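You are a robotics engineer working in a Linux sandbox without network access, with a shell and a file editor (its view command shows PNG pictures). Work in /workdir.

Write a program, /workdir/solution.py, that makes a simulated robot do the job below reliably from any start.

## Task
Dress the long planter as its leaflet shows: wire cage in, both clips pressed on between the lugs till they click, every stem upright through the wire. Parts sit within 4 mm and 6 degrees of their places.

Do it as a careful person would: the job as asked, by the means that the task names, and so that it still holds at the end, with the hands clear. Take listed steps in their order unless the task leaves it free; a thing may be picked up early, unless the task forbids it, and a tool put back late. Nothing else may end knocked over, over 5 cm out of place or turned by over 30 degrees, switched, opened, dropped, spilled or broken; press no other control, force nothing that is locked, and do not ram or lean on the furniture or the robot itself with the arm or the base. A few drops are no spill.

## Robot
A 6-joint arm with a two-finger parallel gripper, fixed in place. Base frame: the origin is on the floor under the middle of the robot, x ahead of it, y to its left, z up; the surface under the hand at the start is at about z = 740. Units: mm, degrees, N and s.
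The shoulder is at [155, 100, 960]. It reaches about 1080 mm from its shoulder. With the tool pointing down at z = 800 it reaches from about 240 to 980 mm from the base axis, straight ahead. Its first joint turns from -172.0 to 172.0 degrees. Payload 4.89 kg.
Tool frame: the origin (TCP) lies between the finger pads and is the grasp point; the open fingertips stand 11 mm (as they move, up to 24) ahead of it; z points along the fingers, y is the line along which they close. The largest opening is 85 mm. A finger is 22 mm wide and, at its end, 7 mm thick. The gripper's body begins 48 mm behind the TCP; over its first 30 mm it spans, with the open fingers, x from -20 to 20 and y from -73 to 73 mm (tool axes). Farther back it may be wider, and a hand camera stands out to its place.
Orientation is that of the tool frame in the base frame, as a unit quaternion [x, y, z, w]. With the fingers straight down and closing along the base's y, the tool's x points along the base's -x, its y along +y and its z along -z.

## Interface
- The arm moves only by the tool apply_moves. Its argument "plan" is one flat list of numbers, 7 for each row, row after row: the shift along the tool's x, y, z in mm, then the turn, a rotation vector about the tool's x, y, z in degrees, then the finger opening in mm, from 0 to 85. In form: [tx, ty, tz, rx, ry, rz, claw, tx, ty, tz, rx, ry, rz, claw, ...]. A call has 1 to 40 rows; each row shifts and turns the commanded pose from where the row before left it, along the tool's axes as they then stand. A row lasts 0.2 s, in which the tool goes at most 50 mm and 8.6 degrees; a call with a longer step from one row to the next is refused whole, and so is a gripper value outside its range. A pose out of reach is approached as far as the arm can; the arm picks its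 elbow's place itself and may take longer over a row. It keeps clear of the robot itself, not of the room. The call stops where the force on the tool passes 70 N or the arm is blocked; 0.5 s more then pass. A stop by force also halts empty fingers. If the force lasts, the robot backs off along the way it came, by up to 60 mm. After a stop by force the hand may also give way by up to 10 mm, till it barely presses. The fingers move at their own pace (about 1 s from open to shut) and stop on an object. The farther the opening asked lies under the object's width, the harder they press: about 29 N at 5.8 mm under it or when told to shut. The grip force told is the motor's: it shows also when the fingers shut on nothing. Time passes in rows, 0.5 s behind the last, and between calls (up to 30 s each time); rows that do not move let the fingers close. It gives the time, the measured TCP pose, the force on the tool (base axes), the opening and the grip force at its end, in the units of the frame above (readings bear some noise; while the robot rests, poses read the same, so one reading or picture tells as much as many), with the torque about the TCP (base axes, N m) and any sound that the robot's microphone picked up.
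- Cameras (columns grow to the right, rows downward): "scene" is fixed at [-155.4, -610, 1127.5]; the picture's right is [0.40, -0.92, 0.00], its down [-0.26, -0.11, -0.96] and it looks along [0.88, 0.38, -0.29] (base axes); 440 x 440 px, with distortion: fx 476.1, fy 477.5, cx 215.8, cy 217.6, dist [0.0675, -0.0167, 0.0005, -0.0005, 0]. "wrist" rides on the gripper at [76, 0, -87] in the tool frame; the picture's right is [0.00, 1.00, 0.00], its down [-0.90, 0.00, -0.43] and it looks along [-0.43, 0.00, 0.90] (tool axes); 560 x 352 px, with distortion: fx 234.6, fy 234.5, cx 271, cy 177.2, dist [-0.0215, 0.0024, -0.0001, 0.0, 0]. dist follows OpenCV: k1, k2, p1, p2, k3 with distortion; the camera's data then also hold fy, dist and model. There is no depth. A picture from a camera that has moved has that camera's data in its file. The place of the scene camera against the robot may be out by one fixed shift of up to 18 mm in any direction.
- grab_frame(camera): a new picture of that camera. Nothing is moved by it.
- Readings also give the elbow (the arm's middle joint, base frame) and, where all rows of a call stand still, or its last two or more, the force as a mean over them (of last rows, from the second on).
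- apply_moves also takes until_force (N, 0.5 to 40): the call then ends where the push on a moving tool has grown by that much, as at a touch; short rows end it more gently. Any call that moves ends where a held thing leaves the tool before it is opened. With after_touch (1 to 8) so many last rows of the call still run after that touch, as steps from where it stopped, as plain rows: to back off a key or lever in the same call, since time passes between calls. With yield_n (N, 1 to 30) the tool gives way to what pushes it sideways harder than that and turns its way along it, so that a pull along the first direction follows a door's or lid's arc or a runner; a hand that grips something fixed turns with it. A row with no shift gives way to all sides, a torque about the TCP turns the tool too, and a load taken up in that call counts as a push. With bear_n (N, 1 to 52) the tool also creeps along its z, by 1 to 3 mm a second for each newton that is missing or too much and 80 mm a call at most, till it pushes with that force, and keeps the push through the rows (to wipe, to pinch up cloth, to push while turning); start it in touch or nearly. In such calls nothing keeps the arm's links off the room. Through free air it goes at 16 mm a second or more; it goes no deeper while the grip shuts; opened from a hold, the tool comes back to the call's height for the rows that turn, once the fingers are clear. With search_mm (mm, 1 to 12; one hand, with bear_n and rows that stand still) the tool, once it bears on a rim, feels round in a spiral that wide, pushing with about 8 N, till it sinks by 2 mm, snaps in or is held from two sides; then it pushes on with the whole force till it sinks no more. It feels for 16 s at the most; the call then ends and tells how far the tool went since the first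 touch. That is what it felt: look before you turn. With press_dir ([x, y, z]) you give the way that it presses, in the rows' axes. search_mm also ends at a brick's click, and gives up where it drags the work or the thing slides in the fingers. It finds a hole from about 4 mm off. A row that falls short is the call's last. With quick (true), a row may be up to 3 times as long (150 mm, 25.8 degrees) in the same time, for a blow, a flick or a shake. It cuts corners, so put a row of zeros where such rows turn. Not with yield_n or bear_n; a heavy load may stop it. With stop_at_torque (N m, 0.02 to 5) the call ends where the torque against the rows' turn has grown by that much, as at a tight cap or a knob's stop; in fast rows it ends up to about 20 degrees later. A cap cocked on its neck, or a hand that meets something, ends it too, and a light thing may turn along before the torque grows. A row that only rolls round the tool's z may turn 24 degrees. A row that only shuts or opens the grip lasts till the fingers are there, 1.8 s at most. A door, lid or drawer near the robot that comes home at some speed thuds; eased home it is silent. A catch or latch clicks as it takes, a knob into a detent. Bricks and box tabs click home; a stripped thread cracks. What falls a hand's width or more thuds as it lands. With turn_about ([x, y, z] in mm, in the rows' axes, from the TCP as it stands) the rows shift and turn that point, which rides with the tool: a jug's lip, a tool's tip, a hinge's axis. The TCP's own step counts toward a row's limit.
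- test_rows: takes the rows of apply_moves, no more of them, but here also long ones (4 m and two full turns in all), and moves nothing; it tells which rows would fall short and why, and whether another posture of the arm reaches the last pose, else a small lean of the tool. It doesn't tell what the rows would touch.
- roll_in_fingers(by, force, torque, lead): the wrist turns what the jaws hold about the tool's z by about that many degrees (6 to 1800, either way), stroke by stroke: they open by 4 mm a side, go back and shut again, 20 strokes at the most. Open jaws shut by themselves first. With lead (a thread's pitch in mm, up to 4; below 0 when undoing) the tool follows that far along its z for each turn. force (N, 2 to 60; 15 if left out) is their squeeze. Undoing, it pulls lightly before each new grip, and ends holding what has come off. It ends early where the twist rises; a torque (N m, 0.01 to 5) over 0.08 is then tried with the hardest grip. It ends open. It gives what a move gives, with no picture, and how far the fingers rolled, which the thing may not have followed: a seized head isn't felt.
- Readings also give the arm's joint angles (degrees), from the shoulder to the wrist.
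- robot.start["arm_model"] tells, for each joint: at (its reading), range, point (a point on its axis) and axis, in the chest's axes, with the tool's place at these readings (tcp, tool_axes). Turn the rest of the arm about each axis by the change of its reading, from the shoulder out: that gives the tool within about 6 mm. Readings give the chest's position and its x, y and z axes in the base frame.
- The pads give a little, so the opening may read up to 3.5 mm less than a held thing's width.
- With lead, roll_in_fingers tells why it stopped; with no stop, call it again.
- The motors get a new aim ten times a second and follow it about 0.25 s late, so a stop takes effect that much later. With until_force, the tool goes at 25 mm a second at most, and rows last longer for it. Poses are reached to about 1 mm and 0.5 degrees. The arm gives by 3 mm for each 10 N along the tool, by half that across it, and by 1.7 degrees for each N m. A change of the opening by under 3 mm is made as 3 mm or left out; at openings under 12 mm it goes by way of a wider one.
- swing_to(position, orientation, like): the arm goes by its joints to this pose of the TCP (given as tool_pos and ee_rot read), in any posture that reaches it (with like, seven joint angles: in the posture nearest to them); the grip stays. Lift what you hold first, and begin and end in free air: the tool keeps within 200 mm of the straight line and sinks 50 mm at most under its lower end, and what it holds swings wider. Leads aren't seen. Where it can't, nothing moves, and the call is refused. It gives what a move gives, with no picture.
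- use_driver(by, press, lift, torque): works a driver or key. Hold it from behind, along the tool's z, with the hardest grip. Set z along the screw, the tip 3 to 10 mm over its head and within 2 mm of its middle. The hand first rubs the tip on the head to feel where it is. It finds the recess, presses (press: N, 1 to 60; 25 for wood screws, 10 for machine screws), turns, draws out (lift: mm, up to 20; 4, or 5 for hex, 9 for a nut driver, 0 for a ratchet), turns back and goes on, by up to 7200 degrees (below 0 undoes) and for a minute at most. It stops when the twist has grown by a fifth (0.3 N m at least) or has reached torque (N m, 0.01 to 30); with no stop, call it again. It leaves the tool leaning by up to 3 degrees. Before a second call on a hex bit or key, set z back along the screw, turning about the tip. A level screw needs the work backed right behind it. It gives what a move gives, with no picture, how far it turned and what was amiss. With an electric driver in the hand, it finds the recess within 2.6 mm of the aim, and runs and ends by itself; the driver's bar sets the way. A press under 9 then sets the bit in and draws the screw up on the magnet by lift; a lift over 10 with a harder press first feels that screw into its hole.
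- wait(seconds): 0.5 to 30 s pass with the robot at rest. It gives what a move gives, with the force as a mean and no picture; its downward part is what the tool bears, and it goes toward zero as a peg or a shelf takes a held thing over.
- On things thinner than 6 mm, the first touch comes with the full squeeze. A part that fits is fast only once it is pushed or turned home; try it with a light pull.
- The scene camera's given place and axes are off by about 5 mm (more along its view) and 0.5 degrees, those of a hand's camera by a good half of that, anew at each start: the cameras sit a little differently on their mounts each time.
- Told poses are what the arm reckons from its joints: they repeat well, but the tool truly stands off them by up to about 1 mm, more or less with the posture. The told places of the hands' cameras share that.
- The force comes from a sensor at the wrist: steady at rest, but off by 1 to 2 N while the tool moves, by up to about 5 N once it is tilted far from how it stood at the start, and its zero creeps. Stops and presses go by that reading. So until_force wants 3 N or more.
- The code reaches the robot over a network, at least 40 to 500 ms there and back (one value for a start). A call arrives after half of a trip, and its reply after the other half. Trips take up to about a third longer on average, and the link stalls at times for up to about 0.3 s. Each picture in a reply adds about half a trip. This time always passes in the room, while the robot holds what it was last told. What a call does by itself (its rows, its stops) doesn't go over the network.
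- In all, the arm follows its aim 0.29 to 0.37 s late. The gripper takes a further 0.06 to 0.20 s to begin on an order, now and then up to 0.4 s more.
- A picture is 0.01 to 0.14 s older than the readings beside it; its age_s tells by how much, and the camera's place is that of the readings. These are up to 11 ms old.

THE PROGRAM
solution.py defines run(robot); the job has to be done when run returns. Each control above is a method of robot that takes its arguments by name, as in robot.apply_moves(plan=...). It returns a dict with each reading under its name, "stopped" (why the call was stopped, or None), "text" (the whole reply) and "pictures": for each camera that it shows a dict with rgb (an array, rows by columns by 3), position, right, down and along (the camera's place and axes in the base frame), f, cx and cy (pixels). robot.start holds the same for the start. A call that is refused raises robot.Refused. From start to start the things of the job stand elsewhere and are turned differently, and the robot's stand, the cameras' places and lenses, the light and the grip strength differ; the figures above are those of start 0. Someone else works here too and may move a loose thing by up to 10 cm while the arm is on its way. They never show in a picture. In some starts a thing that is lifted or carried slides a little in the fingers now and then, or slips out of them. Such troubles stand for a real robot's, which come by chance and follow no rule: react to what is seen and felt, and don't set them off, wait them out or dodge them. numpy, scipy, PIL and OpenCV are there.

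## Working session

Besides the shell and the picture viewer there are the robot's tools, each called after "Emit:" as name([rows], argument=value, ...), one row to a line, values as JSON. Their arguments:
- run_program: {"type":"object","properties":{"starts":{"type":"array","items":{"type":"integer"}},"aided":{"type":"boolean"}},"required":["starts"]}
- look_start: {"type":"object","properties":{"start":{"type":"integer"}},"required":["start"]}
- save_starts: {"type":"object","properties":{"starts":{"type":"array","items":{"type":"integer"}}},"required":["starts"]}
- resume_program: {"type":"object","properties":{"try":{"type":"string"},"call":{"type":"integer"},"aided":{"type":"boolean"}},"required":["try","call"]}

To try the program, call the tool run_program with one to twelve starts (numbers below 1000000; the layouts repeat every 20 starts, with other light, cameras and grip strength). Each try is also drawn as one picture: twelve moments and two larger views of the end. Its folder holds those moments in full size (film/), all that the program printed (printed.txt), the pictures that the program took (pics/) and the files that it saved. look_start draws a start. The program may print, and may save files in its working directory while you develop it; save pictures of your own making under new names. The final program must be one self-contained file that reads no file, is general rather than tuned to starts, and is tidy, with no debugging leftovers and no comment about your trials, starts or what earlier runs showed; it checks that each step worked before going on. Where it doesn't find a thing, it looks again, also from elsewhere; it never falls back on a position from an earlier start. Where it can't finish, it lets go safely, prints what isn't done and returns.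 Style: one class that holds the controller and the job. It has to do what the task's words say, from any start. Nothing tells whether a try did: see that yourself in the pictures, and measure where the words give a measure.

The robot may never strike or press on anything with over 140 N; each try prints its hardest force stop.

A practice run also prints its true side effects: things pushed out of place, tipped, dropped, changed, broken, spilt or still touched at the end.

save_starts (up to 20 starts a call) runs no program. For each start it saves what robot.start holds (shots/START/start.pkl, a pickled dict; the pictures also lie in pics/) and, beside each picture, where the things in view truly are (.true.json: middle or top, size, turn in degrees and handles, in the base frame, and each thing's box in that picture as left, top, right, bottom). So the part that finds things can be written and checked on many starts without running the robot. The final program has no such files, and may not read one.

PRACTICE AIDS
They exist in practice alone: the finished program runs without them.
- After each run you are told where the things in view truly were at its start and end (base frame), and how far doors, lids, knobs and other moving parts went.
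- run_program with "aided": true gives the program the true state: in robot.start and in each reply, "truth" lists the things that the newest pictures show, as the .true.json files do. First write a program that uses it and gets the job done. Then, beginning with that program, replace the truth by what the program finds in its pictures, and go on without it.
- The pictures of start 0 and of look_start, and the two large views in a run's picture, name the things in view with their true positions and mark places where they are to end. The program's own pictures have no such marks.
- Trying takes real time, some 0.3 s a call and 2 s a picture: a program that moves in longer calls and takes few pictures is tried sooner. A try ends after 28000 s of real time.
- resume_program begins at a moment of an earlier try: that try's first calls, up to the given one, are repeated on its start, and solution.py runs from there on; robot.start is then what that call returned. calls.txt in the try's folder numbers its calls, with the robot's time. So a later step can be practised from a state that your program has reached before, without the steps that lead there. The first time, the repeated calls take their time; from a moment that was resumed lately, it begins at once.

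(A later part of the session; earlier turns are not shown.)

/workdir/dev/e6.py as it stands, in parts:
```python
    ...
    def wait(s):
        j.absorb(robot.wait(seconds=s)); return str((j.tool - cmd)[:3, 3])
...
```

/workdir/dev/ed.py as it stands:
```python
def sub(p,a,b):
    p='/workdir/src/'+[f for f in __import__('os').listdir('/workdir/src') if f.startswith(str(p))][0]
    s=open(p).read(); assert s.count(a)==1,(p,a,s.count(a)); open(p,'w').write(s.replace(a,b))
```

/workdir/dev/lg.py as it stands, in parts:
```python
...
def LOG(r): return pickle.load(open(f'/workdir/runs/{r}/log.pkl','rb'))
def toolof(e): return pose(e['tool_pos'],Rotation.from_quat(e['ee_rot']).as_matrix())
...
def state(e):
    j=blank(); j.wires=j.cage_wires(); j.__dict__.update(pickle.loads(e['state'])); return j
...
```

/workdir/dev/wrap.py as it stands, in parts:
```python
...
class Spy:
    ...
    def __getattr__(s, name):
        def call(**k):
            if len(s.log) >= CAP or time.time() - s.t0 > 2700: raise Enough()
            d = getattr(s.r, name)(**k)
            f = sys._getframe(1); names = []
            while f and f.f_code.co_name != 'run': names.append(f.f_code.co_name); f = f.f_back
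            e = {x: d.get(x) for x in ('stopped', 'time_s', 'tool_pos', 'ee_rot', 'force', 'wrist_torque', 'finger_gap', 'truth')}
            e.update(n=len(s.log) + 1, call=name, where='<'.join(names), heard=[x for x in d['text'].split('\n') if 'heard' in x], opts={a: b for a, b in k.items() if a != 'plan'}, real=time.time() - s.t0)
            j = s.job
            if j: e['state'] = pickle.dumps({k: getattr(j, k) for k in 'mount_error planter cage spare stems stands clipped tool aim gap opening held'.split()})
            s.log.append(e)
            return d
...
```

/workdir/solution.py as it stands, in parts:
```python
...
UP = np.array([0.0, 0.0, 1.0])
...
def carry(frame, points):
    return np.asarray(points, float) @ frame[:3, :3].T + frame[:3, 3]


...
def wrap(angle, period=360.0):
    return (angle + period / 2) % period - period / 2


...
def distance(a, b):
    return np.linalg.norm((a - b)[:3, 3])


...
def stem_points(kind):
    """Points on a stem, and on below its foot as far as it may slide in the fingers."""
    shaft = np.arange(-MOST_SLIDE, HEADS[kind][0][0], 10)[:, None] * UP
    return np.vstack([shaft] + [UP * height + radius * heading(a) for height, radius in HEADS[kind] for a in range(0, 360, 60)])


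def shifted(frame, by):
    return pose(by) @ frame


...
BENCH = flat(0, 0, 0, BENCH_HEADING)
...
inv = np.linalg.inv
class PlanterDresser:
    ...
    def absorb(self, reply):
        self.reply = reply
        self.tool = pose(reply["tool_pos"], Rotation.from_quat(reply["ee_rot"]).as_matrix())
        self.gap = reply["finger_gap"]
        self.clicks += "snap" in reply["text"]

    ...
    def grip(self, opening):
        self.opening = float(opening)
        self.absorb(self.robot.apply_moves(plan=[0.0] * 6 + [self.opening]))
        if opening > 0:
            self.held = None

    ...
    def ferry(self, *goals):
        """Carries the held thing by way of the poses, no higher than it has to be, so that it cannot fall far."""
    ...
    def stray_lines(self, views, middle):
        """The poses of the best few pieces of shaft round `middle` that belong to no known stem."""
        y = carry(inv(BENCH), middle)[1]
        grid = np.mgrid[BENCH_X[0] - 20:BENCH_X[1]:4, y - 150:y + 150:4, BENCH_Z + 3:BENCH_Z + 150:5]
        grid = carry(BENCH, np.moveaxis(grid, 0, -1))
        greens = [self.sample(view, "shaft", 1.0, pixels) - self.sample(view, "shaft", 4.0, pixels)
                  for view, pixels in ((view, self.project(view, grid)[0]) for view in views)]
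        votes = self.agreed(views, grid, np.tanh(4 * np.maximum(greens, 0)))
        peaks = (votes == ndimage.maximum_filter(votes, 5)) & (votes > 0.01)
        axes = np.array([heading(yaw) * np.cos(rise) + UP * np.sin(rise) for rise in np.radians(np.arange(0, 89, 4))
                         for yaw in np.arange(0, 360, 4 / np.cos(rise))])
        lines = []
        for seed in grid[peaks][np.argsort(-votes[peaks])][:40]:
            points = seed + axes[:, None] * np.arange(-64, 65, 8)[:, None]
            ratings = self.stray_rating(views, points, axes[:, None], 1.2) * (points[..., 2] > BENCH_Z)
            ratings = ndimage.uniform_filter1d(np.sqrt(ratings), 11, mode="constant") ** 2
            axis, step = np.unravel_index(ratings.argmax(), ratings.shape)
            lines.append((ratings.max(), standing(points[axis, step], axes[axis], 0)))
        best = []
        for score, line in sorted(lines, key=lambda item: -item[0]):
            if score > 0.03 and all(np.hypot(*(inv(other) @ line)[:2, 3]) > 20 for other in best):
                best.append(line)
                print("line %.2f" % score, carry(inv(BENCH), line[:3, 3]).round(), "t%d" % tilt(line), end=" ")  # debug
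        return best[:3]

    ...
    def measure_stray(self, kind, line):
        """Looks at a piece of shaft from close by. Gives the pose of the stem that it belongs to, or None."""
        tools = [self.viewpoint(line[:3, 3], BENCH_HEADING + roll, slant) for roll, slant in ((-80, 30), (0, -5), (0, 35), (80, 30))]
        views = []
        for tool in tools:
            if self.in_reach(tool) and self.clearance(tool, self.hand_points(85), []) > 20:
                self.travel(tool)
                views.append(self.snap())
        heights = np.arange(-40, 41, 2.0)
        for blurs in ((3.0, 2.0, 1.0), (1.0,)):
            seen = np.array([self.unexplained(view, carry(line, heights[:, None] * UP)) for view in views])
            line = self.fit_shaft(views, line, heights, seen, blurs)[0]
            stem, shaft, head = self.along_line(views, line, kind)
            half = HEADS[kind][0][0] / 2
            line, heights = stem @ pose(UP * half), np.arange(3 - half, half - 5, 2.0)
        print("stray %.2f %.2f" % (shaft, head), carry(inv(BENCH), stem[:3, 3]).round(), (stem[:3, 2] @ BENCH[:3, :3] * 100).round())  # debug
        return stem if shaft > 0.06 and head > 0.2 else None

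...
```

View /workdir/v/a.png

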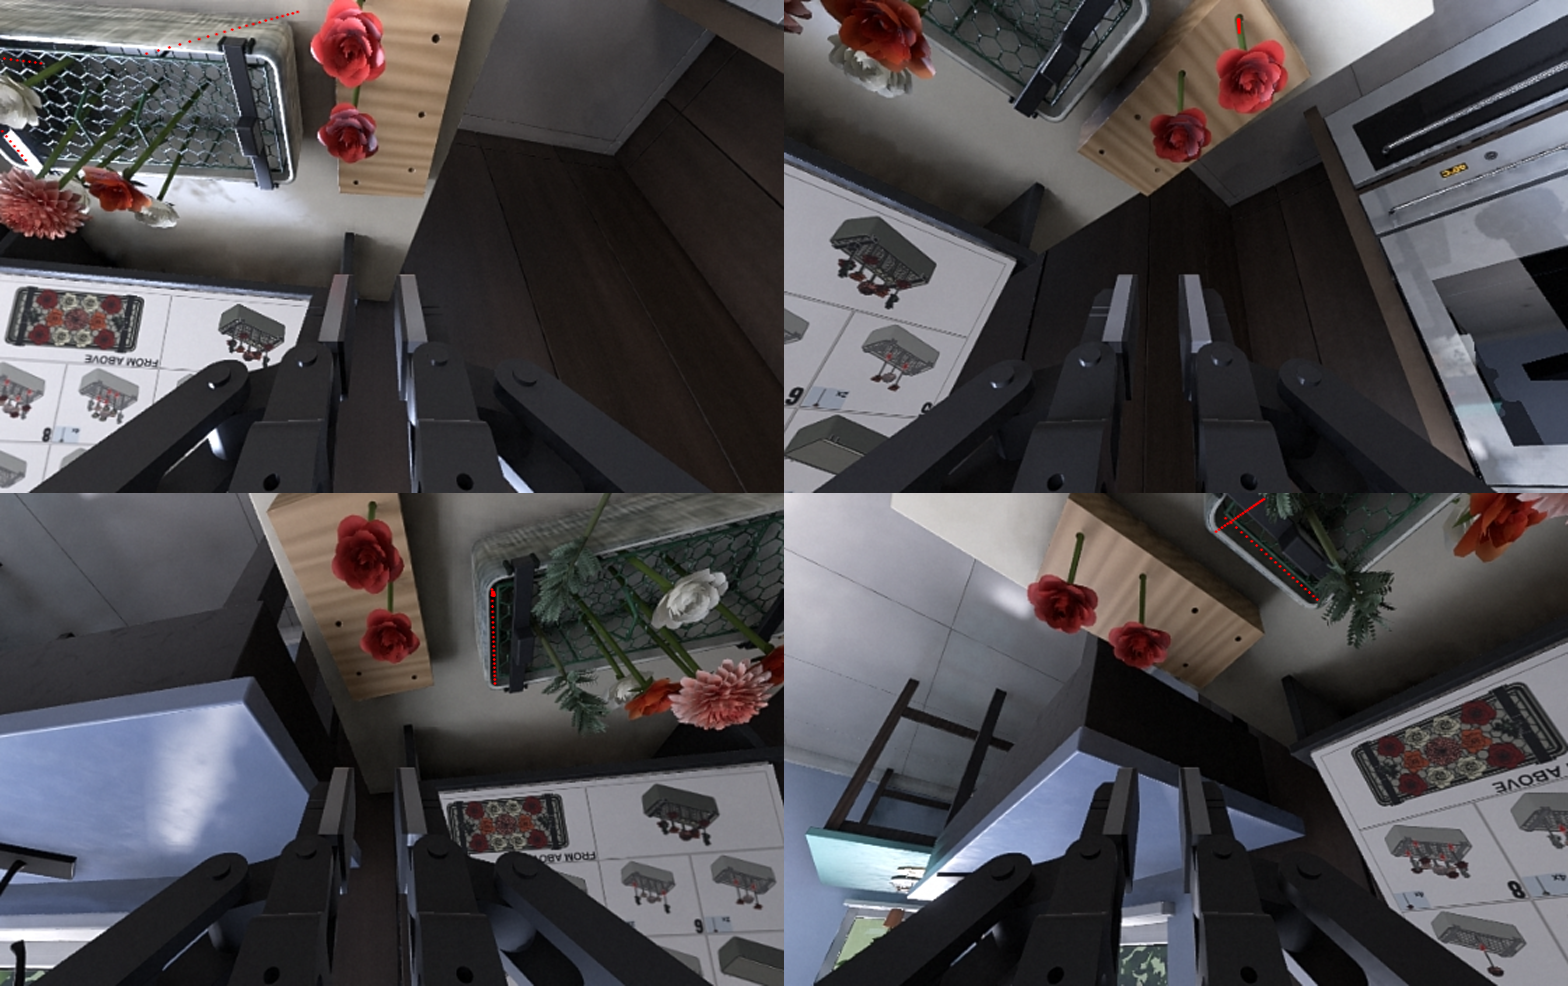

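```bash
cd /workdir && cat > dev/drop.py <<'E'

P_STEM, P_CLIP, P_CAGE = 0.22, 0.5, 0.0
class PlanterDresser(PlanterDresser):
    calm = 0
    def attempt(self, goals, pace, **options):
        if not hasattr(self, 'rng'): self.rng = np.random.default_rng(int(self.robot.start['pictures']['wrist']['rgb'].sum()))
        if self.held and sys._getframe(2).f_code.co_name == 'ferry' and sys._getframe(3).f_code.co_name != 'put_down':
            self.calm -= 1
            p = P_STEM if self.gap < 10 else P_CLIP if self.gap < 40 else P_CAGE
            if self.calm < 0 and self.rng.random() < p:
                self.calm = 2 if self.gap < 10 else 1
                lengths = np.cumsum([distance(a, b) for a, b in zip([self.tool, *goals], goals)])
                at = self.rng.uniform(10, min(lengths[-1], 420))
                k = int(np.searchsorted(lengths, at))
                a = ([self.tool, *goals])[k]; part = 1 - (lengths[k] - at) / max(distance(a, goals[k]), 1e-6)
                super().attempt([*goals[:k], shifted(a, (goals[k] - a)[:3, 3] * part)], pace)
                print('\nDROP %s at %d/%d' % (self.astray.kind if self.gap < 10 else 'part', at, lengths[-1]), carry(inv(BENCH), (self.tool @ self.held.hold)[:3, 3]).round(), end=' ')
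                self.grip(self.gap + 8)
                self.absorb(self.robot.wait(seconds=1.0))
                self.opening, self.gap = 0, 0
                return 'forced drop'
        return super().attempt(goals, pace, **options)
E
cat > build.sh <<'E'
cd /workdir; cat src/*.py > solution.py; [ "$1" = final ] || cat dev/wrap.py >> solution.py; [ "$1" = drop ] && cat dev/drop.py >> solution.py; python3 -m py_compile solution.py
E
python3 - <<'E'
exec(open('/workdir/dev/ed.py').read())
sub(55,'shaft > 0.06 and head > 0.2','shaft > 0.1 and head > 0.2'); sub(55,'score > 0.03 and','score > 0.05 and')
s=open('/workdir/dev/wrap.py').read().replace("aim gap opening held'","aim gap opening held astray'"); open('/workdir/dev/wrap.py','w').write(s)
E
sh build.sh drop; cat > dev/t45.py <<'E'
exec(open('/workdir/dev/pl.py').read())
# ferry paths for recorded states
r=sys.argv[1]; L=LOG(r)
for i,e in enumerate(L):
    if e['where'].startswith(('attempt<move<travel<gauge','attempt<move<travel<set_stem')):
        j=state(e); kind=[s for s in state(L[i-3]).stems if not any(np.allclose(s.pose,o.pose) for o in j.stems)]
        kind=kind[0].kind if kind and 'gauge' in e['where'] else last; last=kind
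        j.held.points=stem_points(kind); goal=shifted(toolof(e),UP*18); t0=time.time(); out=[]
        j.move=lambda *g,pace: out.extend(g)
        j.ferry(goal)
        F=[carry(inv(BENCH),(g@j.held.hold)[:3,3]) for g in out]
        print(kind[0],'%.1fs'%(time.time()-t0),'reach' if all(map(j.in_reach,out)) else 'OUT',F[0].round(),F[-1].round(),' '.join('%d'%(f[2]-740) for f in F))
E
python3 dev/t45.py 024_start22
```

```text
d 0.0s reach [621. 483. 836.] [498. 219. 779.] 95 187 194 190 186 181 69 65 60 56 52 59 55 51 39
d 0.0s reach [497. 219. 785.] [680. 242. 853.] 45 56 56 55 67 126 138 149 137 137 113
o 0.1s reach [685. 481. 835.] [498. 219. 778.] 94 186 194 190 186 170 118 102 62 58 54 50 58 53 49 37
o 0.1s reach [497. 220. 786.] [680. 196. 853.] 46 55 64 62 59 56 126 135 144 130 139 136 112
o 0.1s reach [737. -26. 834.] [497. 220. 779.] 93 186 194 190 187 171 71 128 124 120 57 53 49 58 54 50 38
o 0.1s reach [497. 220. 785.] [679. 286. 854.] 45 50 56 49 55 60 54 59 53 58 124 129 135 224 230 235 241 246 240 233 113
s 0.1s reach [751. 482. 834.] [497. 219. 780.] 94 198 195 192 188 185 181 142 138 135 132 56 53 49 58 54 51 39
s 0.0s reach [497. 218. 786.] [679. 151. 853.] 45 56 54 64 62 121 131 141 140 138 148 112
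s 0.1s reach [800. -12. 835.] [498. 221. 779.] 94 199 208 204 201 198 99 131 140 137 133 130 127 52 48 57 54 51 39
s 0.0s reach [497. 220. 785.] [679. 331. 854.] 45 55 66 64 63 109 120 130 140 139 149 113
w 0.1s reach [773. 422. 835.] [497. 219. 779.] 95 199 195 191 176 244 240 236 233 133 129 53 50 58 54 50 38
w 0.1s reach [498. 219. 785.] [717. 220. 854.] 45 51 57 50 56 50 56 50 128 133 139 229 235 241 247 252 246 228 150 114
w 0.1s reach [714. 421. 835.] [497. 220. 778.] 95 127 135 155 150 146 130 126 122 58 54 50 58 54 50 38
w 0.0s reach [496. 219. 786.] [640. 218. 854.] 45 60 63 66 68 119 230 245 113
w 0.1s reach [808.  52. 835.] [496. 220. 779.] 95 103 100 108 129 137 158 226 222 219 131 128 52 49 57 54 50 38
w 0.1s OUT [497. 219. 786.] [718. 265. 854.] 45 52 59 54 61 56 183 190 233 240 247 254 261 256 251 150 114
w 0.0s reach [751.  39. 834.] [497. 221. 778.] 94 102 110 118 126 134 142 138 134 130 54 50 58 54 50 38
w 0.0s reach [496. 219. 785.] [640. 264. 855.] 45 58 59 60 61 110 124 221 234 114
r 0.0s reach [598. 422. 847.] [497. 220. 779.] 107 101 95 78 72 66 61 55 49 56 50 38
r 0.1s reach [497. 219. 785.] [718. 174. 853.] 45 52 60 55 63 58 185 193 212 220 227 234 242 237 137 113
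r 0.0s reach [656. 420. 836.] [498. 219. 778.] 95 138 133 127 122 69 64 58 53 60 54 49 37
r 0.1s reach [497. 219. 786.] [717. 309. 855.] 45 53 61 57 53 182 190 198 218 226 234 242 238 138 114
r 0.0s reach [638.  15. 846.] [498. 220. 778.] 106 101 96 79 74 68 63 58 53 60 55 50 38
r 0.0s reach [498. 219. 785.] [640. 173. 854.] 45 58 59 60 61 110 123 197 210 114
r 0.0s reach [694.  27. 835.] [497. 220. 779.] 95 90 85 81 136 131 127 62 57 53 60 55 51 39
r 0.0s reach [496. 220. 785.] [639. 308. 854.] 45 58 59 60 61 170 183 196 197 113
```

Emit:
run_program(starts=[40,41,42,43,44,45,46,47,48,49,50,51], aided=true)

```text
start 40: the program ran to its end; ended at 1977 s after 750 calls; force stops 0; side effects: none; picture: runs/025_start40/film.png
truly, at the start (base frame, mm): long planter middle [653.0, -328.0, 783.0], turned -149.0 degrees; wire cage middle [509.0, -208.0, 790.0], turned -135.0 degrees; tall pink dahlia middle [722.0, -39.0, 845.0], turned -136.0 degrees; tall orange ranunculus middle [767.0, -86.0, 833.0], turned -136.0 degrees; tall orange ranunculus middle [429.0, -480.0, 833.0], turned -137.0 degrees; tall green sprig middle [814.0, -135.0, 845.0], turned -136.0 degrees; tall green sprig middle [476.0, -530.0, 845.0], turned -137.0 degrees; short white ranunculus middle [785.0, -189.0, 819.0], turned -136.0 degrees; short white ranunculus middle [533.0, -502.0, 819.0], turned -137.0 degrees; short white ranunculus middle [744.0, -148.0, 819.0], turned -136.0 degrees; short white ranunculus middle [493.0, -459.0, 819.0], turned -137.0 degrees; short red rose middle [704.0, -105.0, 813.0], turned -136.0 degrees; short red rose middle [453.0, -417.0, 813.0], turned -137.0 degrees; short red rose middle [663.0, -64.0, 813.0], turned -136.0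 degrees; short red rose middle [414.0, -375.0, 813.0], turned -137.0 degrees; rim clip middle [626.0, -17.0, 756.0], turned -42.0 degrees
truly, at the end (base frame, mm): long planter middle [655.0, -331.0, 783.0], turned -148.0 degrees; wire cage middle [656.0, -330.0, 796.0], turned -148.0 degrees; tall pink dahlia middle [650.0, -329.0, 845.0], turned -131.0 degrees; tall orange ranunculus middle [697.0, -300.0, 833.0], turned 127.0 degrees; tall orange ranunculus middle [622.0, -358.0, 833.0], turned -70.0 degrees; tall green sprig middle [573.0, -375.0, 845.0], turned 46.0 degrees; tall green sprig middle [728.0, -278.0, 845.0], turned -166.0 degrees; short white ranunculus middle [699.0, -355.0, 819.0], turned -49.0 degrees; short white ranunculus middle [660.0, -379.0, 819.0], turned 86.0 degrees; short white ranunculus middle [652.0, -282.0, 819.0], turned -92.0 degrees; short white ranunculus middle [613.0, -306.0, 819.0], turned -174.0 degrees; short red rose middle [622.0, -404.0, 813.0], turned -64.0 degrees; short red rose middle [453.0, -418.0, 813.0], turned -137.0 degrees; short red rose middle [736.0, -331.0, 813.0], turned 118.0 degrees; short red rose middle [423.0, -239.0, 750.0], turned -137.0 degrees; rim clip middle [567.0, -387.0, 831.0], turned -148.0 degrees
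CAP 750 calls 1977.0 cpu 302 real 2050

start 41: the program ran to its end; ended at 1937 s after 750 calls; force stops 0; side effects: none; picture: runs/025_start41/film.png
truly, at the start (base frame, mm): long planter middle [635.0, -335.0, 783.0], turned -127.0 degrees; wire cage middle [516.0, -211.0, 790.0], turned -126.0 degrees; tall pink dahlia middle [726.0, -76.0, 845.0], turned -138.0 degrees; tall orange ranunculus middle [769.0, -124.0, 833.0], turned -138.0 degrees; tall orange ranunculus middle [439.0, -499.0, 833.0], turned -140.0 degrees; tall green sprig middle [815.0, -174.0, 845.0], turned -138.0 degrees; tall green sprig middle [482.0, -551.0, 845.0], turned -140.0 degrees; short white ranunculus middle [783.0, -228.0, 819.0], turned -138.0 degrees; short white ranunculus middle [541.0, -526.0, 819.0], turned -140.0 degrees; short white ranunculus middle [745.0, -185.0, 819.0], turned -138.0 degrees; short white ranunculus middle [504.0, -482.0, 819.0], turned -140.0 degrees; short red rose middle [706.0, -141.0, 813.0], turned -138.0 degrees; short red rose middle [467.0, -437.0, 813.0], turned -140.0 degrees; short red rose middle [667.0, -98.0, 813.0], turned -138.0 degrees; short red rose middle [429.0, -393.0, 813.0], turned -140.0 degrees; rim clip middle [646.0, -34.0, 756.0], turned -32.0 degrees
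truly, at the end (base frame, mm): long planter middle [640.0, -337.0, 783.0], turned -126.0 degrees; wire cage middle [641.0, -337.0, 796.0], turned -125.0 degrees; tall pink dahlia middle [649.0, -340.0, 845.0], turned -131.0 degrees; tall orange ranunculus middle [610.0, -370.0, 833.0], turned -168.0 degrees; tall orange ranunculus middle [662.0, -296.0, 833.0], turned 175.0 degrees; tall green sprig middle [863.0, -254.0, 751.0], turned 3.0 degrees; tall green sprig middle [585.0, -406.0, 845.0], turned -69.0 degrees; short white ranunculus middle [595.0, -329.0, 819.0], turned -39.0 degrees; short white ranunculus middle [664.0, -381.0, 819.0], turned -133.0 degrees; short white ranunculus middle [689.0, -344.0, 819.0], turned 103.0 degrees; short white ranunculus middle [532.0, -287.0, 811.0], turned -26.0 degrees; short red rose middle [706.0, -141.0, 813.0], turned -138.0 degrees; short red rose middle [466.0, -437.0, 813.0], turned -140.0 degrees; short red rose middle [667.0, -98.0, 813.0], turned -138.0 degrees; short red rose middle [429.0, -393.0, 813.0], turned -140.0 degrees; rim clip middle [578.0, -422.0, 831.0], turned -125.0 degrees
CAP 750 calls 1936.9 cpu 363 real 2082

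start 42: the program ran to its end; ended at 319 s after 142 calls; force stops 0; side effects: none; picture: runs/025_start42/film.png
truly, at the start (base frame, mm): long planter middle [652.0, -310.0, 783.0], turned -135.0 degrees; wire cage middle [522.0, -217.0, 790.0], turned -145.0 degrees; tall pink dahlia middle [781.0, -99.0, 845.0], turned -136.0 degrees; tall orange ranunculus middle [826.0, -145.0, 833.0], turned -136.0 degrees; tall orange ranunculus middle [502.0, -540.0, 833.0], turned -122.0 degrees; tall green sprig middle [874.0, -193.0, 845.0], turned -136.0 degrees; tall green sprig middle [560.0, -576.0, 845.0], turned -122.0 degrees; short white ranunculus middle [845.0, -248.0, 819.0], turned -136.0 degrees; short white ranunculus middle [608.0, -535.0, 819.0], turned -122.0 degrees; short white ranunculus middle [804.0, -207.0, 819.0], turned -135.0 degrees; short white ranunculus middle [559.0, -504.0, 819.0], turned -122.0 degrees; short red rose middle [763.0, -165.0, 813.0], turned -136.0 degrees; short red rose middle [510.0, -472.0, 813.0], turned -122.0 degrees; short red rose middle [723.0, -124.0, 813.0], turned -136.0 degrees; short red rose middle [461.0, -441.0, 813.0], turned -122.0 degrees; rim clip middle [638.0, -19.0, 756.0], turned -43.0 degrees
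truly, at the end (base frame, mm): long planter middle [652.0, -310.0, 783.0], turned -135.0 degrees; wire cage middle [652.0, -309.0, 796.0], turned -135.0 degrees; tall pink dahlia middle [781.0, -99.0, 845.0], turned -136.0 degrees; tall orange ranunculus middle [826.0, -145.0, 833.0], turned -136.0 degrees; tall orange ranunculus middle [502.0, -540.0, 833.0], turned -122.0 degrees; tall green sprig middle [874.0, -193.0, 845.0], turned -136.0 degrees; tall green sprig middle [560.0, -576.0, 845.0], turned -122.0 degrees; short white ranunculus middle [845.0, -248.0, 819.0], turned -136.0 degrees; short white ranunculus middle [608.0, -535.0, 819.0], turned -122.0 degrees; short white ranunculus middle [804.0, -207.0, 819.0], turned -135.0 degrees; short white ranunculus middle [559.0, -504.0, 819.0], turned -122.0 degrees; short red rose middle [763.0, -165.0, 813.0], turned -136.0 degrees; short red rose middle [510.0, -472.0, 813.0], turned -122.0 degrees; short red rose middle [723.0, -124.0, 813.0], turned -136.0 degrees; short red rose middle [461.0, -441.0, 813.0], turned -122.0 degrees; rim clip middle [356.0, -392.0, 747.0], turned 100.0 degrees
Not done: the first clip; the second clip; finding the planter; all stems. 142 calls 318.5 cpu 46 real 346

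start 43: the program ran to its end; ended at 1971 s after 750 calls; force stops 0; side effects: fp white3 is still touched; picture: runs/025_start43/film.png
truly, at the start (base frame, mm): long planter middle [642.0, -338.0, 783.0], turned -123.0 degrees; wire cage middle [515.0, -207.0, 790.0], turned -136.0 degrees; tall pink dahlia middle [722.0, -47.0, 845.0], turned -130.0 degrees; tall orange ranunculus middle [771.0, -88.0, 833.0], turned -130.0 degrees; tall orange ranunculus middle [423.0, -489.0, 833.0], turned -131.0 degrees; tall green sprig middle [823.0, -132.0, 845.0], turned -130.0 degrees; tall green sprig middle [474.0, -534.0, 845.0], turned -131.0 degrees; short white ranunculus middle [799.0, -189.0, 819.0], turned -130.0 degrees; short white ranunculus middle [528.0, -500.0, 819.0], turned -131.0 degrees; short white ranunculus middle [755.0, -152.0, 819.0], turned -130.0 degrees; short white ranunculus middle [484.0, -462.0, 819.0], turned -131.0 degrees; short red rose middle [710.0, -114.0, 813.0], turned -130.0 degrees; short red rose middle [440.0, -424.0, 813.0], turned -131.0 degrees; short red rose middle [666.0, -77.0, 813.0], turned -130.0 degrees; short red rose middle [396.0, -386.0, 813.0], turned -131.0 degrees; rim clip middle [634.0, -25.0, 756.0], turned -48.0 degrees
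truly, at the end (base frame, mm): long planter middle [642.0, -338.0, 783.0], turned -123.0 degrees; wire cage middle [643.0, -338.0, 796.0], turned -122.0 degrees; tall pink dahlia middle [447.0, -89.0, 719.0], turned 18.0 degrees; tall orange ranunculus middle [615.0, -373.0, 833.0], turned -81.0 degrees; tall orange ranunculus middle [662.0, -297.0, 833.0], turned -136.0 degrees; tall green sprig middle [591.0, -411.0, 845.0], turned -93.0 degrees; tall green sprig middle [480.0, -403.0, 751.0], turned 52.0 degrees; short white ranunculus middle [668.0, -380.0, 819.0], turned -145.0 degrees; short white ranunculus middle [692.0, -342.0, 819.0], turned -115.0 degrees; short white ranunculus middle [594.0, -334.0, 819.0], turned -58.0 degrees; short white ranunculus middle [622.0, -299.0, 829.0], turned -64.0 degrees; short red rose middle [710.0, -114.0, 813.0], turned -130.0 degrees; short red rose middle [440.0, -424.0, 813.0], turned -131.0 degrees; short red rose middle [666.0, -77.0, 813.0], turned -130.0 degrees; rim clip middle [586.0, -426.0, 831.0], turned -123.0 degrees; rim clip middle [699.0, -249.0, 831.0], turned 58.0 degrees
w (55, 110) room 5 gauge 1.7 [-0.2 -0.8] -0.4 [0.35 0.4 0.54] room 6 270/8 CAP 750 calls 1970.6 cpu 429 real 2137

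start 44: the program ran to its end; ended at 1966 s after 750 calls; force stops 0; side effects: none; picture: runs/025_start44/film.png
truly, at the start (base frame, mm): long planter middle [641.0, -329.0, 783.0], turned -150.0 degrees; wire cage middle [518.0, -206.0, 790.0], turned -135.0 degrees; tall pink dahlia middle [754.0, -71.0, 845.0], turned -141.0 degrees; tall orange ranunculus middle [794.0, -122.0, 833.0], turned -141.0 degrees; tall orange ranunculus middle [418.0, -496.0, 833.0], turned -138.0 degrees; tall green sprig middle [836.0, -175.0, 845.0], turned -141.0 degrees; tall green sprig middle [464.0, -546.0, 845.0], turned -138.0 degrees; short white ranunculus middle [802.0, -226.0, 819.0], turned -141.0 degrees; short white ranunculus middle [522.0, -520.0, 819.0], turned -138.0 degrees; short white ranunculus middle [766.0, -181.0, 819.0], turned -141.0 degrees; short white ranunculus middle [483.0, -476.0, 819.0], turned -138.0 degrees; short red rose middle [729.0, -135.0, 813.0], turned -141.0 degrees; short red rose middle [444.0, -433.0, 813.0], turned -138.0 degrees; short red rose middle [693.0, -90.0, 813.0], turned -141.0 degrees; short red rose middle [405.0, -390.0, 813.0], turned -138.0 degrees; rim clip middle [651.0, -35.0, 756.0], turned -36.0 degrees
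truly, at the end (base frame, mm): long planter middle [641.0, -329.0, 783.0], turned -150.0 degrees; wire cage middle [641.0, -327.0, 796.0], turned -150.0 degrees; tall pink dahlia middle [644.0, -335.0, 845.0], turned -145.0 degrees; tall orange ranunculus middle [685.0, -310.0, 833.0], turned 56.0 degrees; tall orange ranunculus middle [599.0, -346.0, 833.0], turned -48.0 degrees; tall green sprig middle [725.0, -287.0, 845.0], turned 166.0 degrees; tall green sprig middle [572.0, -372.0, 845.0], turned -74.0 degrees; short white ranunculus middle [644.0, -376.0, 819.0], turned 52.0 degrees; short white ranunculus middle [546.0, -438.0, 750.0], turned -137.0 degrees; short white ranunculus middle [639.0, -278.0, 819.0], turned -39.0 degrees; short white ranunculus middle [682.0, -354.0, 819.0], turned -143.0 degrees; short red rose middle [605.0, -398.0, 813.0], turned -18.0 degrees; short red rose middle [446.0, -431.0, 813.0], turned -161.0 degrees; short red rose middle [721.0, -331.0, 813.0], turned 109.0 degrees; short red rose middle [721.0, -270.0, 881.0], turned -45.0 degrees; rim clip middle [550.0, -381.0, 831.0], turned -150.0 degrees
CAP 750 calls 1965.5 cpu 307 real 1987

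start 45: the program ran to its end; ended at 333 s after 134 calls; force stops 0; side effects: none; picture: runs/025_start45/film.png
truly, at the start (base frame, mm): long planter middle [614.0, -308.0, 783.0], turned -137.0 degrees; wire cage middle [518.0, -206.0, 790.0], turned -135.0 degrees; tall pink dahlia middle [724.0, -76.0, 845.0], turned -134.0 degrees; tall orange ranunculus middle [770.0, -121.0, 833.0], turned -134.0 degrees; tall orange ranunculus middle [435.0, -486.0, 833.0], turned -143.0 degrees; tall green sprig middle [819.0, -169.0, 845.0], turned -134.0 degrees; tall green sprig middle [476.0, -541.0, 845.0], turned -143.0 degrees; short white ranunculus middle [792.0, -224.0, 819.0], turned -134.0 degrees; short white ranunculus middle [536.0, -519.0, 819.0], turned -143.0 degrees; short white ranunculus middle [750.0, -184.0, 819.0], turned -134.0 degrees; short white ranunculus middle [501.0, -473.0, 819.0], turned -143.0 degrees; short red rose middle [708.0, -143.0, 813.0], turned -134.0 degrees; short red rose middle [466.0, -426.0, 813.0], turned -143.0 degrees; short red rose middle [666.0, -103.0, 813.0], turned -134.0 degrees; short red rose middle [431.0, -380.0, 813.0], turned -143.0 degrees; rim clip middle [646.0, -18.0, 756.0], turned -38.0 degrees
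truly, at the end (base frame, mm): long planter middle [614.0, -308.0, 783.0], turned -137.0 degrees; wire cage middle [614.0, -306.0, 796.0], turned -137.0 degrees; tall pink dahlia middle [724.0, -76.0, 845.0], turned -134.0 degrees; tall orange ranunculus middle [770.0, -121.0, 833.0], turned -134.0 degrees; tall orange ranunculus middle [435.0, -486.0, 833.0], turned -143.0 degrees; tall green sprig middle [819.0, -169.0, 845.0], turned -134.0 degrees; tall green sprig middle [476.0, -541.0, 845.0], turned -143.0 degrees; short white ranunculus middle [792.0, -224.0, 819.0], turned -134.0 degrees; short white ranunculus middle [536.0, -519.0, 819.0], turned -143.0 degrees; short white ranunculus middle [750.0, -184.0, 819.0], turned -134.0 degrees; short white ranunculus middle [501.0, -473.0, 819.0], turned -143.0 degrees; short red rose middle [708.0, -143.0, 813.0], turned -134.0 degrees; short red rose middle [466.0, -426.0, 813.0], turned -143.0 degrees; short red rose middle [666.0, -103.0, 813.0], turned -134.0 degrees; short red rose middle [431.0, -380.0, 813.0], turned -143.0 degrees; rim clip middle [507.0, -247.0, 747.0], turned 111.0 degrees
Not done: the second clip; finding the planter; all stems. 134 calls 333.0 cpu 54 real 349

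start 46: the program ran to its end; ended at 2186 s after 750 calls; force stops 0; side effects: fp white2 on the floor; picture: runs/025_start46/film.png
truly, at the start (base frame, mm): long planter middle [651.0, -316.0, 783.0], turned -128.0 degrees; wire cage middle [511.0, -190.0, 790.0], turned -133.0 degrees; tall pink dahlia middle [739.0, -48.0, 845.0], turned -135.0 degrees; tall orange ranunculus middle [785.0, -94.0, 833.0], turned -135.0 degrees; tall orange ranunculus middle [452.0, -493.0, 833.0], turned -145.0 degrees; tall green sprig middle [833.0, -142.0, 845.0], turned -135.0 degrees; tall green sprig middle [490.0, -549.0, 845.0], turned -145.0 degrees; short white ranunculus middle [805.0, -197.0, 819.0], turned -135.0 degrees; short white ranunculus middle [551.0, -530.0, 819.0], turned -145.0 degrees; short white ranunculus middle [764.0, -156.0, 819.0], turned -135.0 degrees; short white ranunculus middle [518.0, -482.0, 819.0], turned -145.0 degrees; short red rose middle [722.0, -115.0, 813.0], turned -135.0 degrees; short red rose middle [485.0, -434.0, 813.0], turned -145.0 degrees; short red rose middle [681.0, -74.0, 813.0], turned -135.0 degrees; short red rose middle [452.0, -386.0, 813.0], turned -145.0 degrees; rim clip middle [655.0, -29.0, 756.0], turned -42.0 degrees
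truly, at the end (base frame, mm): long planter middle [651.0, -316.0, 783.0], turned -128.0 degrees; wire cage middle [652.0, -315.0, 796.0], turned -129.0 degrees; tall pink dahlia middle [654.0, -307.0, 844.0], turned -128.0 degrees; tall orange ranunculus middle [621.0, -355.0, 826.0], turned 165.0 degrees; tall orange ranunculus middle [682.0, -274.0, 833.0], turned 90.0 degrees; tall green sprig middle [593.0, -381.0, 845.0], turned -62.0 degrees; tall green sprig middle [479.0, -418.0, 797.0], turned -128.0 degrees; short white ranunculus middle [669.0, -353.0, 818.0], turned -15.0 degrees; short white ranunculus middle [551.0, -530.0, 819.0], turned -145.0 degrees; short white ranunculus middle [517.0, -479.0, 819.0], turned -145.0 degrees; short red rose middle [722.0, -116.0, 813.0], turned -135.0 degrees; short red rose middle [485.0, -434.0, 813.0], turned -145.0 degrees; short red rose middle [680.0, -75.0, 813.0], turned -135.0 degrees; short red rose middle [453.0, -382.0, 813.0], turned -145.0 degrees; rim clip middle [586.0, -399.0, 830.0], turned -128.0 degrees; rim clip middle [716.0, -234.0, 831.0], turned 52.0 degrees
CAP 750 calls 2185.4 cpu 346 real 2153

start 47: the program ran to its end; ended at 1955 s after 750 calls; force stops 0; side effects: fp dahlia0 on the floor; picture: runs/025_start47/film.png
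truly, at the start (base frame, mm): long planter middle [650.0, -312.0, 783.0], turned -135.0 degrees; wire cage middle [522.0, -207.0, 790.0], turned -134.0 degrees; tall pink dahlia middle [744.0, -56.0, 845.0], turned -139.0 degrees; tall orange ranunculus middle [786.0, -104.0, 833.0], turned -139.0 degrees; tall orange ranunculus middle [476.0, -496.0, 833.0], turned -141.0 degrees; tall green sprig middle [830.0, -156.0, 845.0], turned -139.0 degrees; tall green sprig middle [518.0, -549.0, 845.0], turned -141.0 degrees; short white ranunculus middle [797.0, -209.0, 819.0], turned -139.0 degrees; short white ranunculus middle [577.0, -526.0, 819.0], turned -141.0 degrees; short white ranunculus middle [760.0, -165.0, 819.0], turned -139.0 degrees; short white ranunculus middle [541.0, -480.0, 819.0], turned -141.0 degrees; short red rose middle [722.0, -121.0, 813.0], turned -139.0 degrees; short red rose middle [505.0, -435.0, 813.0], turned -141.0 degrees; short red rose middle [684.0, -77.0, 813.0], turned -139.0 degrees; short red rose middle [468.0, -390.0, 813.0], turned -141.0 degrees; rim clip middle [640.0, 0.0, 756.0], turned -52.0 degrees
truly, at the end (base frame, mm): long planter middle [650.0, -312.0, 783.0], turned -135.0 degrees; wire cage middle [652.0, -312.0, 796.0], turned -135.0 degrees; tall orange ranunculus middle [619.0, -337.0, 822.0], turned -12.0 degrees; tall orange ranunculus middle [678.0, -282.0, 833.0], turned -178.0 degrees; tall green sprig middle [586.0, -381.0, 845.0], turned 41.0 degrees; tall green sprig middle [713.0, -257.0, 845.0], turned 151.0 degrees; short white ranunculus middle [538.0, -282.0, 792.0], turned -155.0 degrees; short white ranunculus middle [577.0, -526.0, 819.0], turned -141.0 degrees; short white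 ranunculus middle [667.0, -358.0, 819.0], turned 72.0 degrees; short white ranunculus middle [541.0, -480.0, 819.0], turned -141.0 degrees; short red rose middle [722.0, -121.0, 813.0], turned -139.0 degrees; short red rose middle [505.0, -435.0, 813.0], turned -141.0 degrees; short red rose middle [684.0, -77.0, 813.0], turned -139.0 degrees; short red rose middle [468.0, -390.0, 813.0], turned -141.0 degrees; rim clip middle [576.0, -386.0, 831.0], turned -135.0 degrees; rim clip middle [725.0, -238.0, 831.0], turned 45.0 degrees
line 0.21 [581. 184. 790.] t46 line 0.10 [664. 213. 828.] t62 line 0.09 [680. 117. 818.] t90 line 0.08 [671. 264. 869.] t29 line 0.07 [641. 197. 895.] t25 line 0.06 [689. 333. 812.] t29 CAP 750 calls 1955.0 cpu 330 real 2102

start 48: the program ran to its end; ended at 1859 s after 750 calls; force stops 0; side effects: fp orange1 on the floor; fp white2 on the floor; fp red0 on the floor; picture: runs/025_start48/film.png
truly, at the start (base frame, mm): long planter middle [628.0, -322.0, 783.0], turned -125.0 degrees; wire cage middle [527.0, -202.0, 790.0], turned -133.0 degrees; tall pink dahlia middle [738.0, -46.0, 845.0], turned -142.0 degrees; tall orange ranunculus middle [778.0, -96.0, 833.0], turned -142.0 degrees; tall orange ranunculus middle [419.0, -496.0, 833.0], turned -138.0 degrees; tall green sprig middle [820.0, -150.0, 845.0], turned -142.0 degrees; tall green sprig middle [465.0, -547.0, 845.0], turned -138.0 degrees; short white ranunculus middle [785.0, -201.0, 819.0], turned -142.0 degrees; short white ranunculus middle [523.0, -520.0, 819.0], turned -138.0 degrees; short white ranunculus middle [749.0, -155.0, 819.0], turned -142.0 degrees; short white ranunculus middle [483.0, -477.0, 819.0], turned -138.0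 degrees; short red rose middle [713.0, -110.0, 813.0], turned -142.0 degrees; short red rose middle [444.0, -434.0, 813.0], turned -138.0 degrees; short red rose middle [677.0, -64.0, 813.0], turned -142.0 degrees; short red rose middle [405.0, -391.0, 813.0], turned -138.0 degrees; rim clip middle [650.0, -23.0, 756.0], turned -42.0 degrees
truly, at the end (base frame, mm): long planter middle [628.0, -322.0, 783.0], turned -125.0 degrees; wire cage middle [628.0, -321.0, 796.0], turned -125.0 degrees; tall pink dahlia middle [633.0, -326.0, 845.0], turned 105.0 degrees; tall orange ranunculus middle [599.0, -354.0, 833.0], turned -4.0 degrees; tall green sprig middle [574.0, -391.0, 846.0], turned -98.0 degrees; tall green sprig middle [677.0, -242.0, 845.0], turned -50.0 degrees; short white ranunculus middle [651.0, -365.0, 819.0], turned -19.0 degrees; short white ranunculus middle [580.0, -314.0, 819.0], turned 24.0 degrees; short white ranunculus middle [24.0, -603.0, 71.0], turned -97.0 degrees; short white ranunculus middle [676.0, -328.0, 819.0], turned -138.0 degrees; short red rose middle [445.0, -435.0, 813.0], turned -138.0 degrees; short red rose middle [624.0, -402.0, 813.0], turned -42.0 degrees; short red rose middle [406.0, -391.0, 813.0], turned -138.0 degrees; rim clip middle [567.0, -408.0, 831.0], turned -126.0 degrees; rim clip middle [688.0, -236.0, 831.0], turned 54.0 degrees; stem stand middle [753.0, -112.0, 763.0], turned -141.0 degrees
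CAP 750 calls 1858.8 cpu 289 real 1945

start 49: the program ran to its end; ended at 2018 s after 750 calls; force stops 0; side effects: fp white0 on the floor; fp white3 on the floor; fp red0 is still touched; fp sprig0 is still touched; picture: runs/025_start49/film.png
truly, at the start (base frame, mm): long planter middle [660.0, -334.0, 783.0], turned -146.0 degrees; wire cage middle [505.0, -198.0, 790.0], turned -136.0 degrees; tall pink dahlia middle [724.0, -43.0, 845.0], turned -131.0 degrees; tall orange ranunculus middle [772.0, -85.0, 833.0], turned -131.0 degrees; tall orange ranunculus middle [418.0, -491.0, 833.0], turned -136.0 degrees; tall green sprig middle [824.0, -129.0, 845.0], turned -131.0 degrees; tall green sprig middle [465.0, -540.0, 845.0], turned -136.0 degrees; short white ranunculus middle [800.0, -186.0, 819.0], turned -131.0 degrees; short white ranunculus middle [522.0, -511.0, 819.0], turned -136.0 degrees; short white ranunculus middle [756.0, -149.0, 819.0], turned -131.0 degrees; short white ranunculus middle [482.0, -470.0, 819.0], turned -136.0 degrees; short red rose middle [712.0, -111.0, 813.0], turned -131.0 degrees; short red rose middle [441.0, -428.0, 813.0], turned -136.0 degrees; short red rose middle [668.0, -73.0, 813.0], turned -131.0 degrees; short red rose middle [401.0, -386.0, 813.0], turned -136.0 degrees; rim clip middle [634.0, -22.0, 756.0], turned -44.0 degrees
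truly, at the end (base frame, mm): long planter middle [656.0, -332.0, 783.0], turned -147.0 degrees; wire cage middle [657.0, -334.0, 796.0], turned -147.0 degrees; tall pink dahlia middle [668.0, -364.0, 832.0], turned 31.0 degrees; tall orange ranunculus middle [701.0, -309.0, 833.0], turned 134.0 degrees; tall orange ranunculus middle [656.0, -385.0, 833.0], turned -47.0 degrees; tall green sprig middle [736.0, -294.0, 844.0], turned 148.0 degrees; tall green sprig middle [591.0, -384.0, 844.0], turned -140.0 degrees; short white ranunculus middle [692.0, -354.0, 818.0], turned 71.0 degrees; short white ranunculus middle [613.0, -316.0, 818.0], turned -116.0 degrees; short red rose middle [741.0, -335.0, 891.0], turned -89.0 degrees; short red rose middle [441.0, -428.0, 813.0], turned -136.0 degrees; short red rose middle [667.0, -73.0, 813.0], turned -131.0 degrees; short red rose middle [401.0, -386.0, 813.0], turned -136.0 degrees; rim clip middle [568.0, -389.0, 832.0], turned -147.0 degrees; rim clip middle [745.0, -275.0, 832.0], turned 33.0 degrees; planter leaflet middle [834.0, -522.0, 993.0], turned -135.0 degrees
r (55, 98.5) room 8 gauge 1.9 [1. 0.] 0.5 [0.37 0.2 0.39] room -3 120/8 [-0.6 -1.8 79.5] CAP 750 calls 2018.2 cpu 344 real 2114

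start 50: the program ran to its end; ended at 2234 s after 750 calls; force stops 0; side effects: fp red1 on the floor; picture: runs/025_start50/film.png
truly, at the start (base frame, mm): long planter middle [652.0, -313.0, 783.0], turned -137.0 degrees; wire cage middle [515.0, -197.0, 790.0], turned -136.0 degrees; tall pink dahlia middle [728.0, -37.0, 845.0], turned -132.0 degrees; tall orange ranunculus middle [776.0, -80.0, 833.0], turned -132.0 degrees; tall orange ranunculus middle [443.0, -468.0, 833.0], turned -134.0 degrees; tall green sprig middle [826.0, -126.0, 845.0], turned -132.0 degrees; tall green sprig middle [492.0, -515.0, 845.0], turned -134.0 degrees; short white ranunculus middle [800.0, -183.0, 819.0], turned -132.0 degrees; short white ranunculus middle [547.0, -485.0, 819.0], turned -134.0 degrees; short white ranunculus middle [757.0, -144.0, 819.0], turned -132.0 degrees; short white ranunculus middle [506.0, -444.0, 819.0], turned -134.0 degrees; short red rose middle [714.0, -104.0, 813.0], turned -132.0 degrees; short red rose middle [464.0, -404.0, 813.0], turned -134.0 degrees; short red rose middle [671.0, -65.0, 813.0], turned -132.0 degrees; short red rose middle [422.0, -363.0, 813.0], turned -134.0 degrees; rim clip middle [639.0, -15.0, 756.0], turned -40.0 degrees
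truly, at the end (base frame, mm): long planter middle [652.0, -313.0, 783.0], turned -137.0 degrees; wire cage middle [653.0, -313.0, 796.0], turned -137.0 degrees; tall pink dahlia middle [649.0, -309.0, 845.0], turned -63.0 degrees; tall orange ranunculus middle [681.0, -279.0, 833.0], turned 123.0 degrees; tall orange ranunculus middle [617.0, -340.0, 833.0], turned -9.0 degrees; tall green sprig middle [716.0, -247.0, 845.0], turned -124.0 degrees; tall green sprig middle [585.0, -371.0, 846.0], turned -118.0 degrees; short white ranunculus middle [667.0, -360.0, 819.0], turned 36.0 degrees; short white ranunculus middle [699.0, -330.0, 819.0], turned -144.0 degrees; short white ranunculus middle [639.0, -266.0, 819.0], turned -76.0 degrees; short white ranunculus middle [607.0, -297.0, 819.0], turned 45.0 degrees; short red rose middle [732.0, -298.0, 813.0], turned -141.0 degrees; short red rose middle [634.0, -391.0, 813.0], turned -33.0 degrees; short red rose middle [672.0, -235.0, 813.0], turned -144.0 degrees; rim clip middle [575.0, -385.0, 831.0], turned -137.0 degrees; rim clip middle [728.0, -241.0, 831.0], turned 43.0 degrees
CAP 750 calls 2233.1 cpu 327 real 2221

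start 51: the program ran to its end; ended at 2028 s after 750 calls; force stops 0; side effects: none; picture: runs/025_start51/film.png
truly, at the start (base frame, mm): long planter middle [620.0, -329.0, 783.0], turned -135.0 degrees; wire cage middle [516.0, -191.0, 790.0], turned -135.0 degrees; tall pink dahlia middle [749.0, -122.0, 845.0], turned -132.0 degrees; tall orange ranunculus middle [796.0, -165.0, 833.0], turned -132.0 degrees; tall orange ranunculus middle [424.0, -477.0, 833.0], turned -130.0 degrees; tall green sprig middle [847.0, -211.0, 845.0], turned -132.0 degrees; tall green sprig middle [476.0, -521.0, 845.0], turned -130.0 degrees; short white ranunculus middle [821.0, -267.0, 819.0], turned -132.0 degrees; short white ranunculus middle [530.0, -486.0, 819.0], turned -130.0 degrees; short white ranunculus middle [778.0, -228.0, 819.0], turned -132.0 degrees; short white ranunculus middle [485.0, -449.0, 819.0], turned -130.0 degrees; short red rose middle [735.0, -189.0, 813.0], turned -132.0 degrees; short red rose middle [441.0, -411.0, 813.0], turned -130.0 degrees; short red rose middle [692.0, -150.0, 813.0], turned -132.0 degrees; short red rose middle [396.0, -374.0, 813.0], turned -130.0 degrees; rim clip middle [647.0, -32.0, 756.0], turned -70.0 degrees
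truly, at the end (base frame, mm): long planter middle [620.0, -329.0, 783.0], turned -135.0 degrees; wire cage middle [621.0, -329.0, 796.0], turned -135.0 degrees; tall pink dahlia middle [617.0, -324.0, 845.0], turned -131.0 degrees; tall orange ranunculus middle [586.0, -357.0, 833.0], turned -106.0 degrees; tall orange ranunculus middle [649.0, -293.0, 833.0], turned 146.0 degrees; tall green sprig middle [555.0, -389.0, 845.0], turned -106.0 degrees; tall green sprig middle [755.0, -345.0, 801.0], turned 56.0 degrees; short white ranunculus middle [560.0, -267.0, 812.0], turned -98.0 degrees; short white ranunculus middle [631.0, -377.0, 819.0], turned 122.0 degrees; short white ranunculus middle [577.0, -313.0, 819.0], turned -22.0 degrees; short white ranunculus middle [388.0, -342.0, 750.0], turned 66.0 degrees; short red rose middle [735.0, -189.0, 813.0], turned -132.0 degrees; short red rose middle [441.0, -411.0, 813.0], turned -130.0 degrees; short red rose middle [692.0, -150.0, 813.0], turned -132.0 degrees; short red rose middle [396.0, -374.0, 813.0], turned -130.0 degrees; rim clip middle [546.0, -404.0, 831.0], turned -135.0 degrees
8. 844.] t5 line 0.15 [530.  50. 751.] t86 line 0.09 [613. 218. 787.] t5 line 0.06 [696. 329. 816.] t74 line 0.05 [768. 292. 805.] t57 line 0.05 [640. 133. 826.] t21 line 0.05 [723. 291. 810.] t25 CAP 750 calls 2028.4 cpu 423 real 2197
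```

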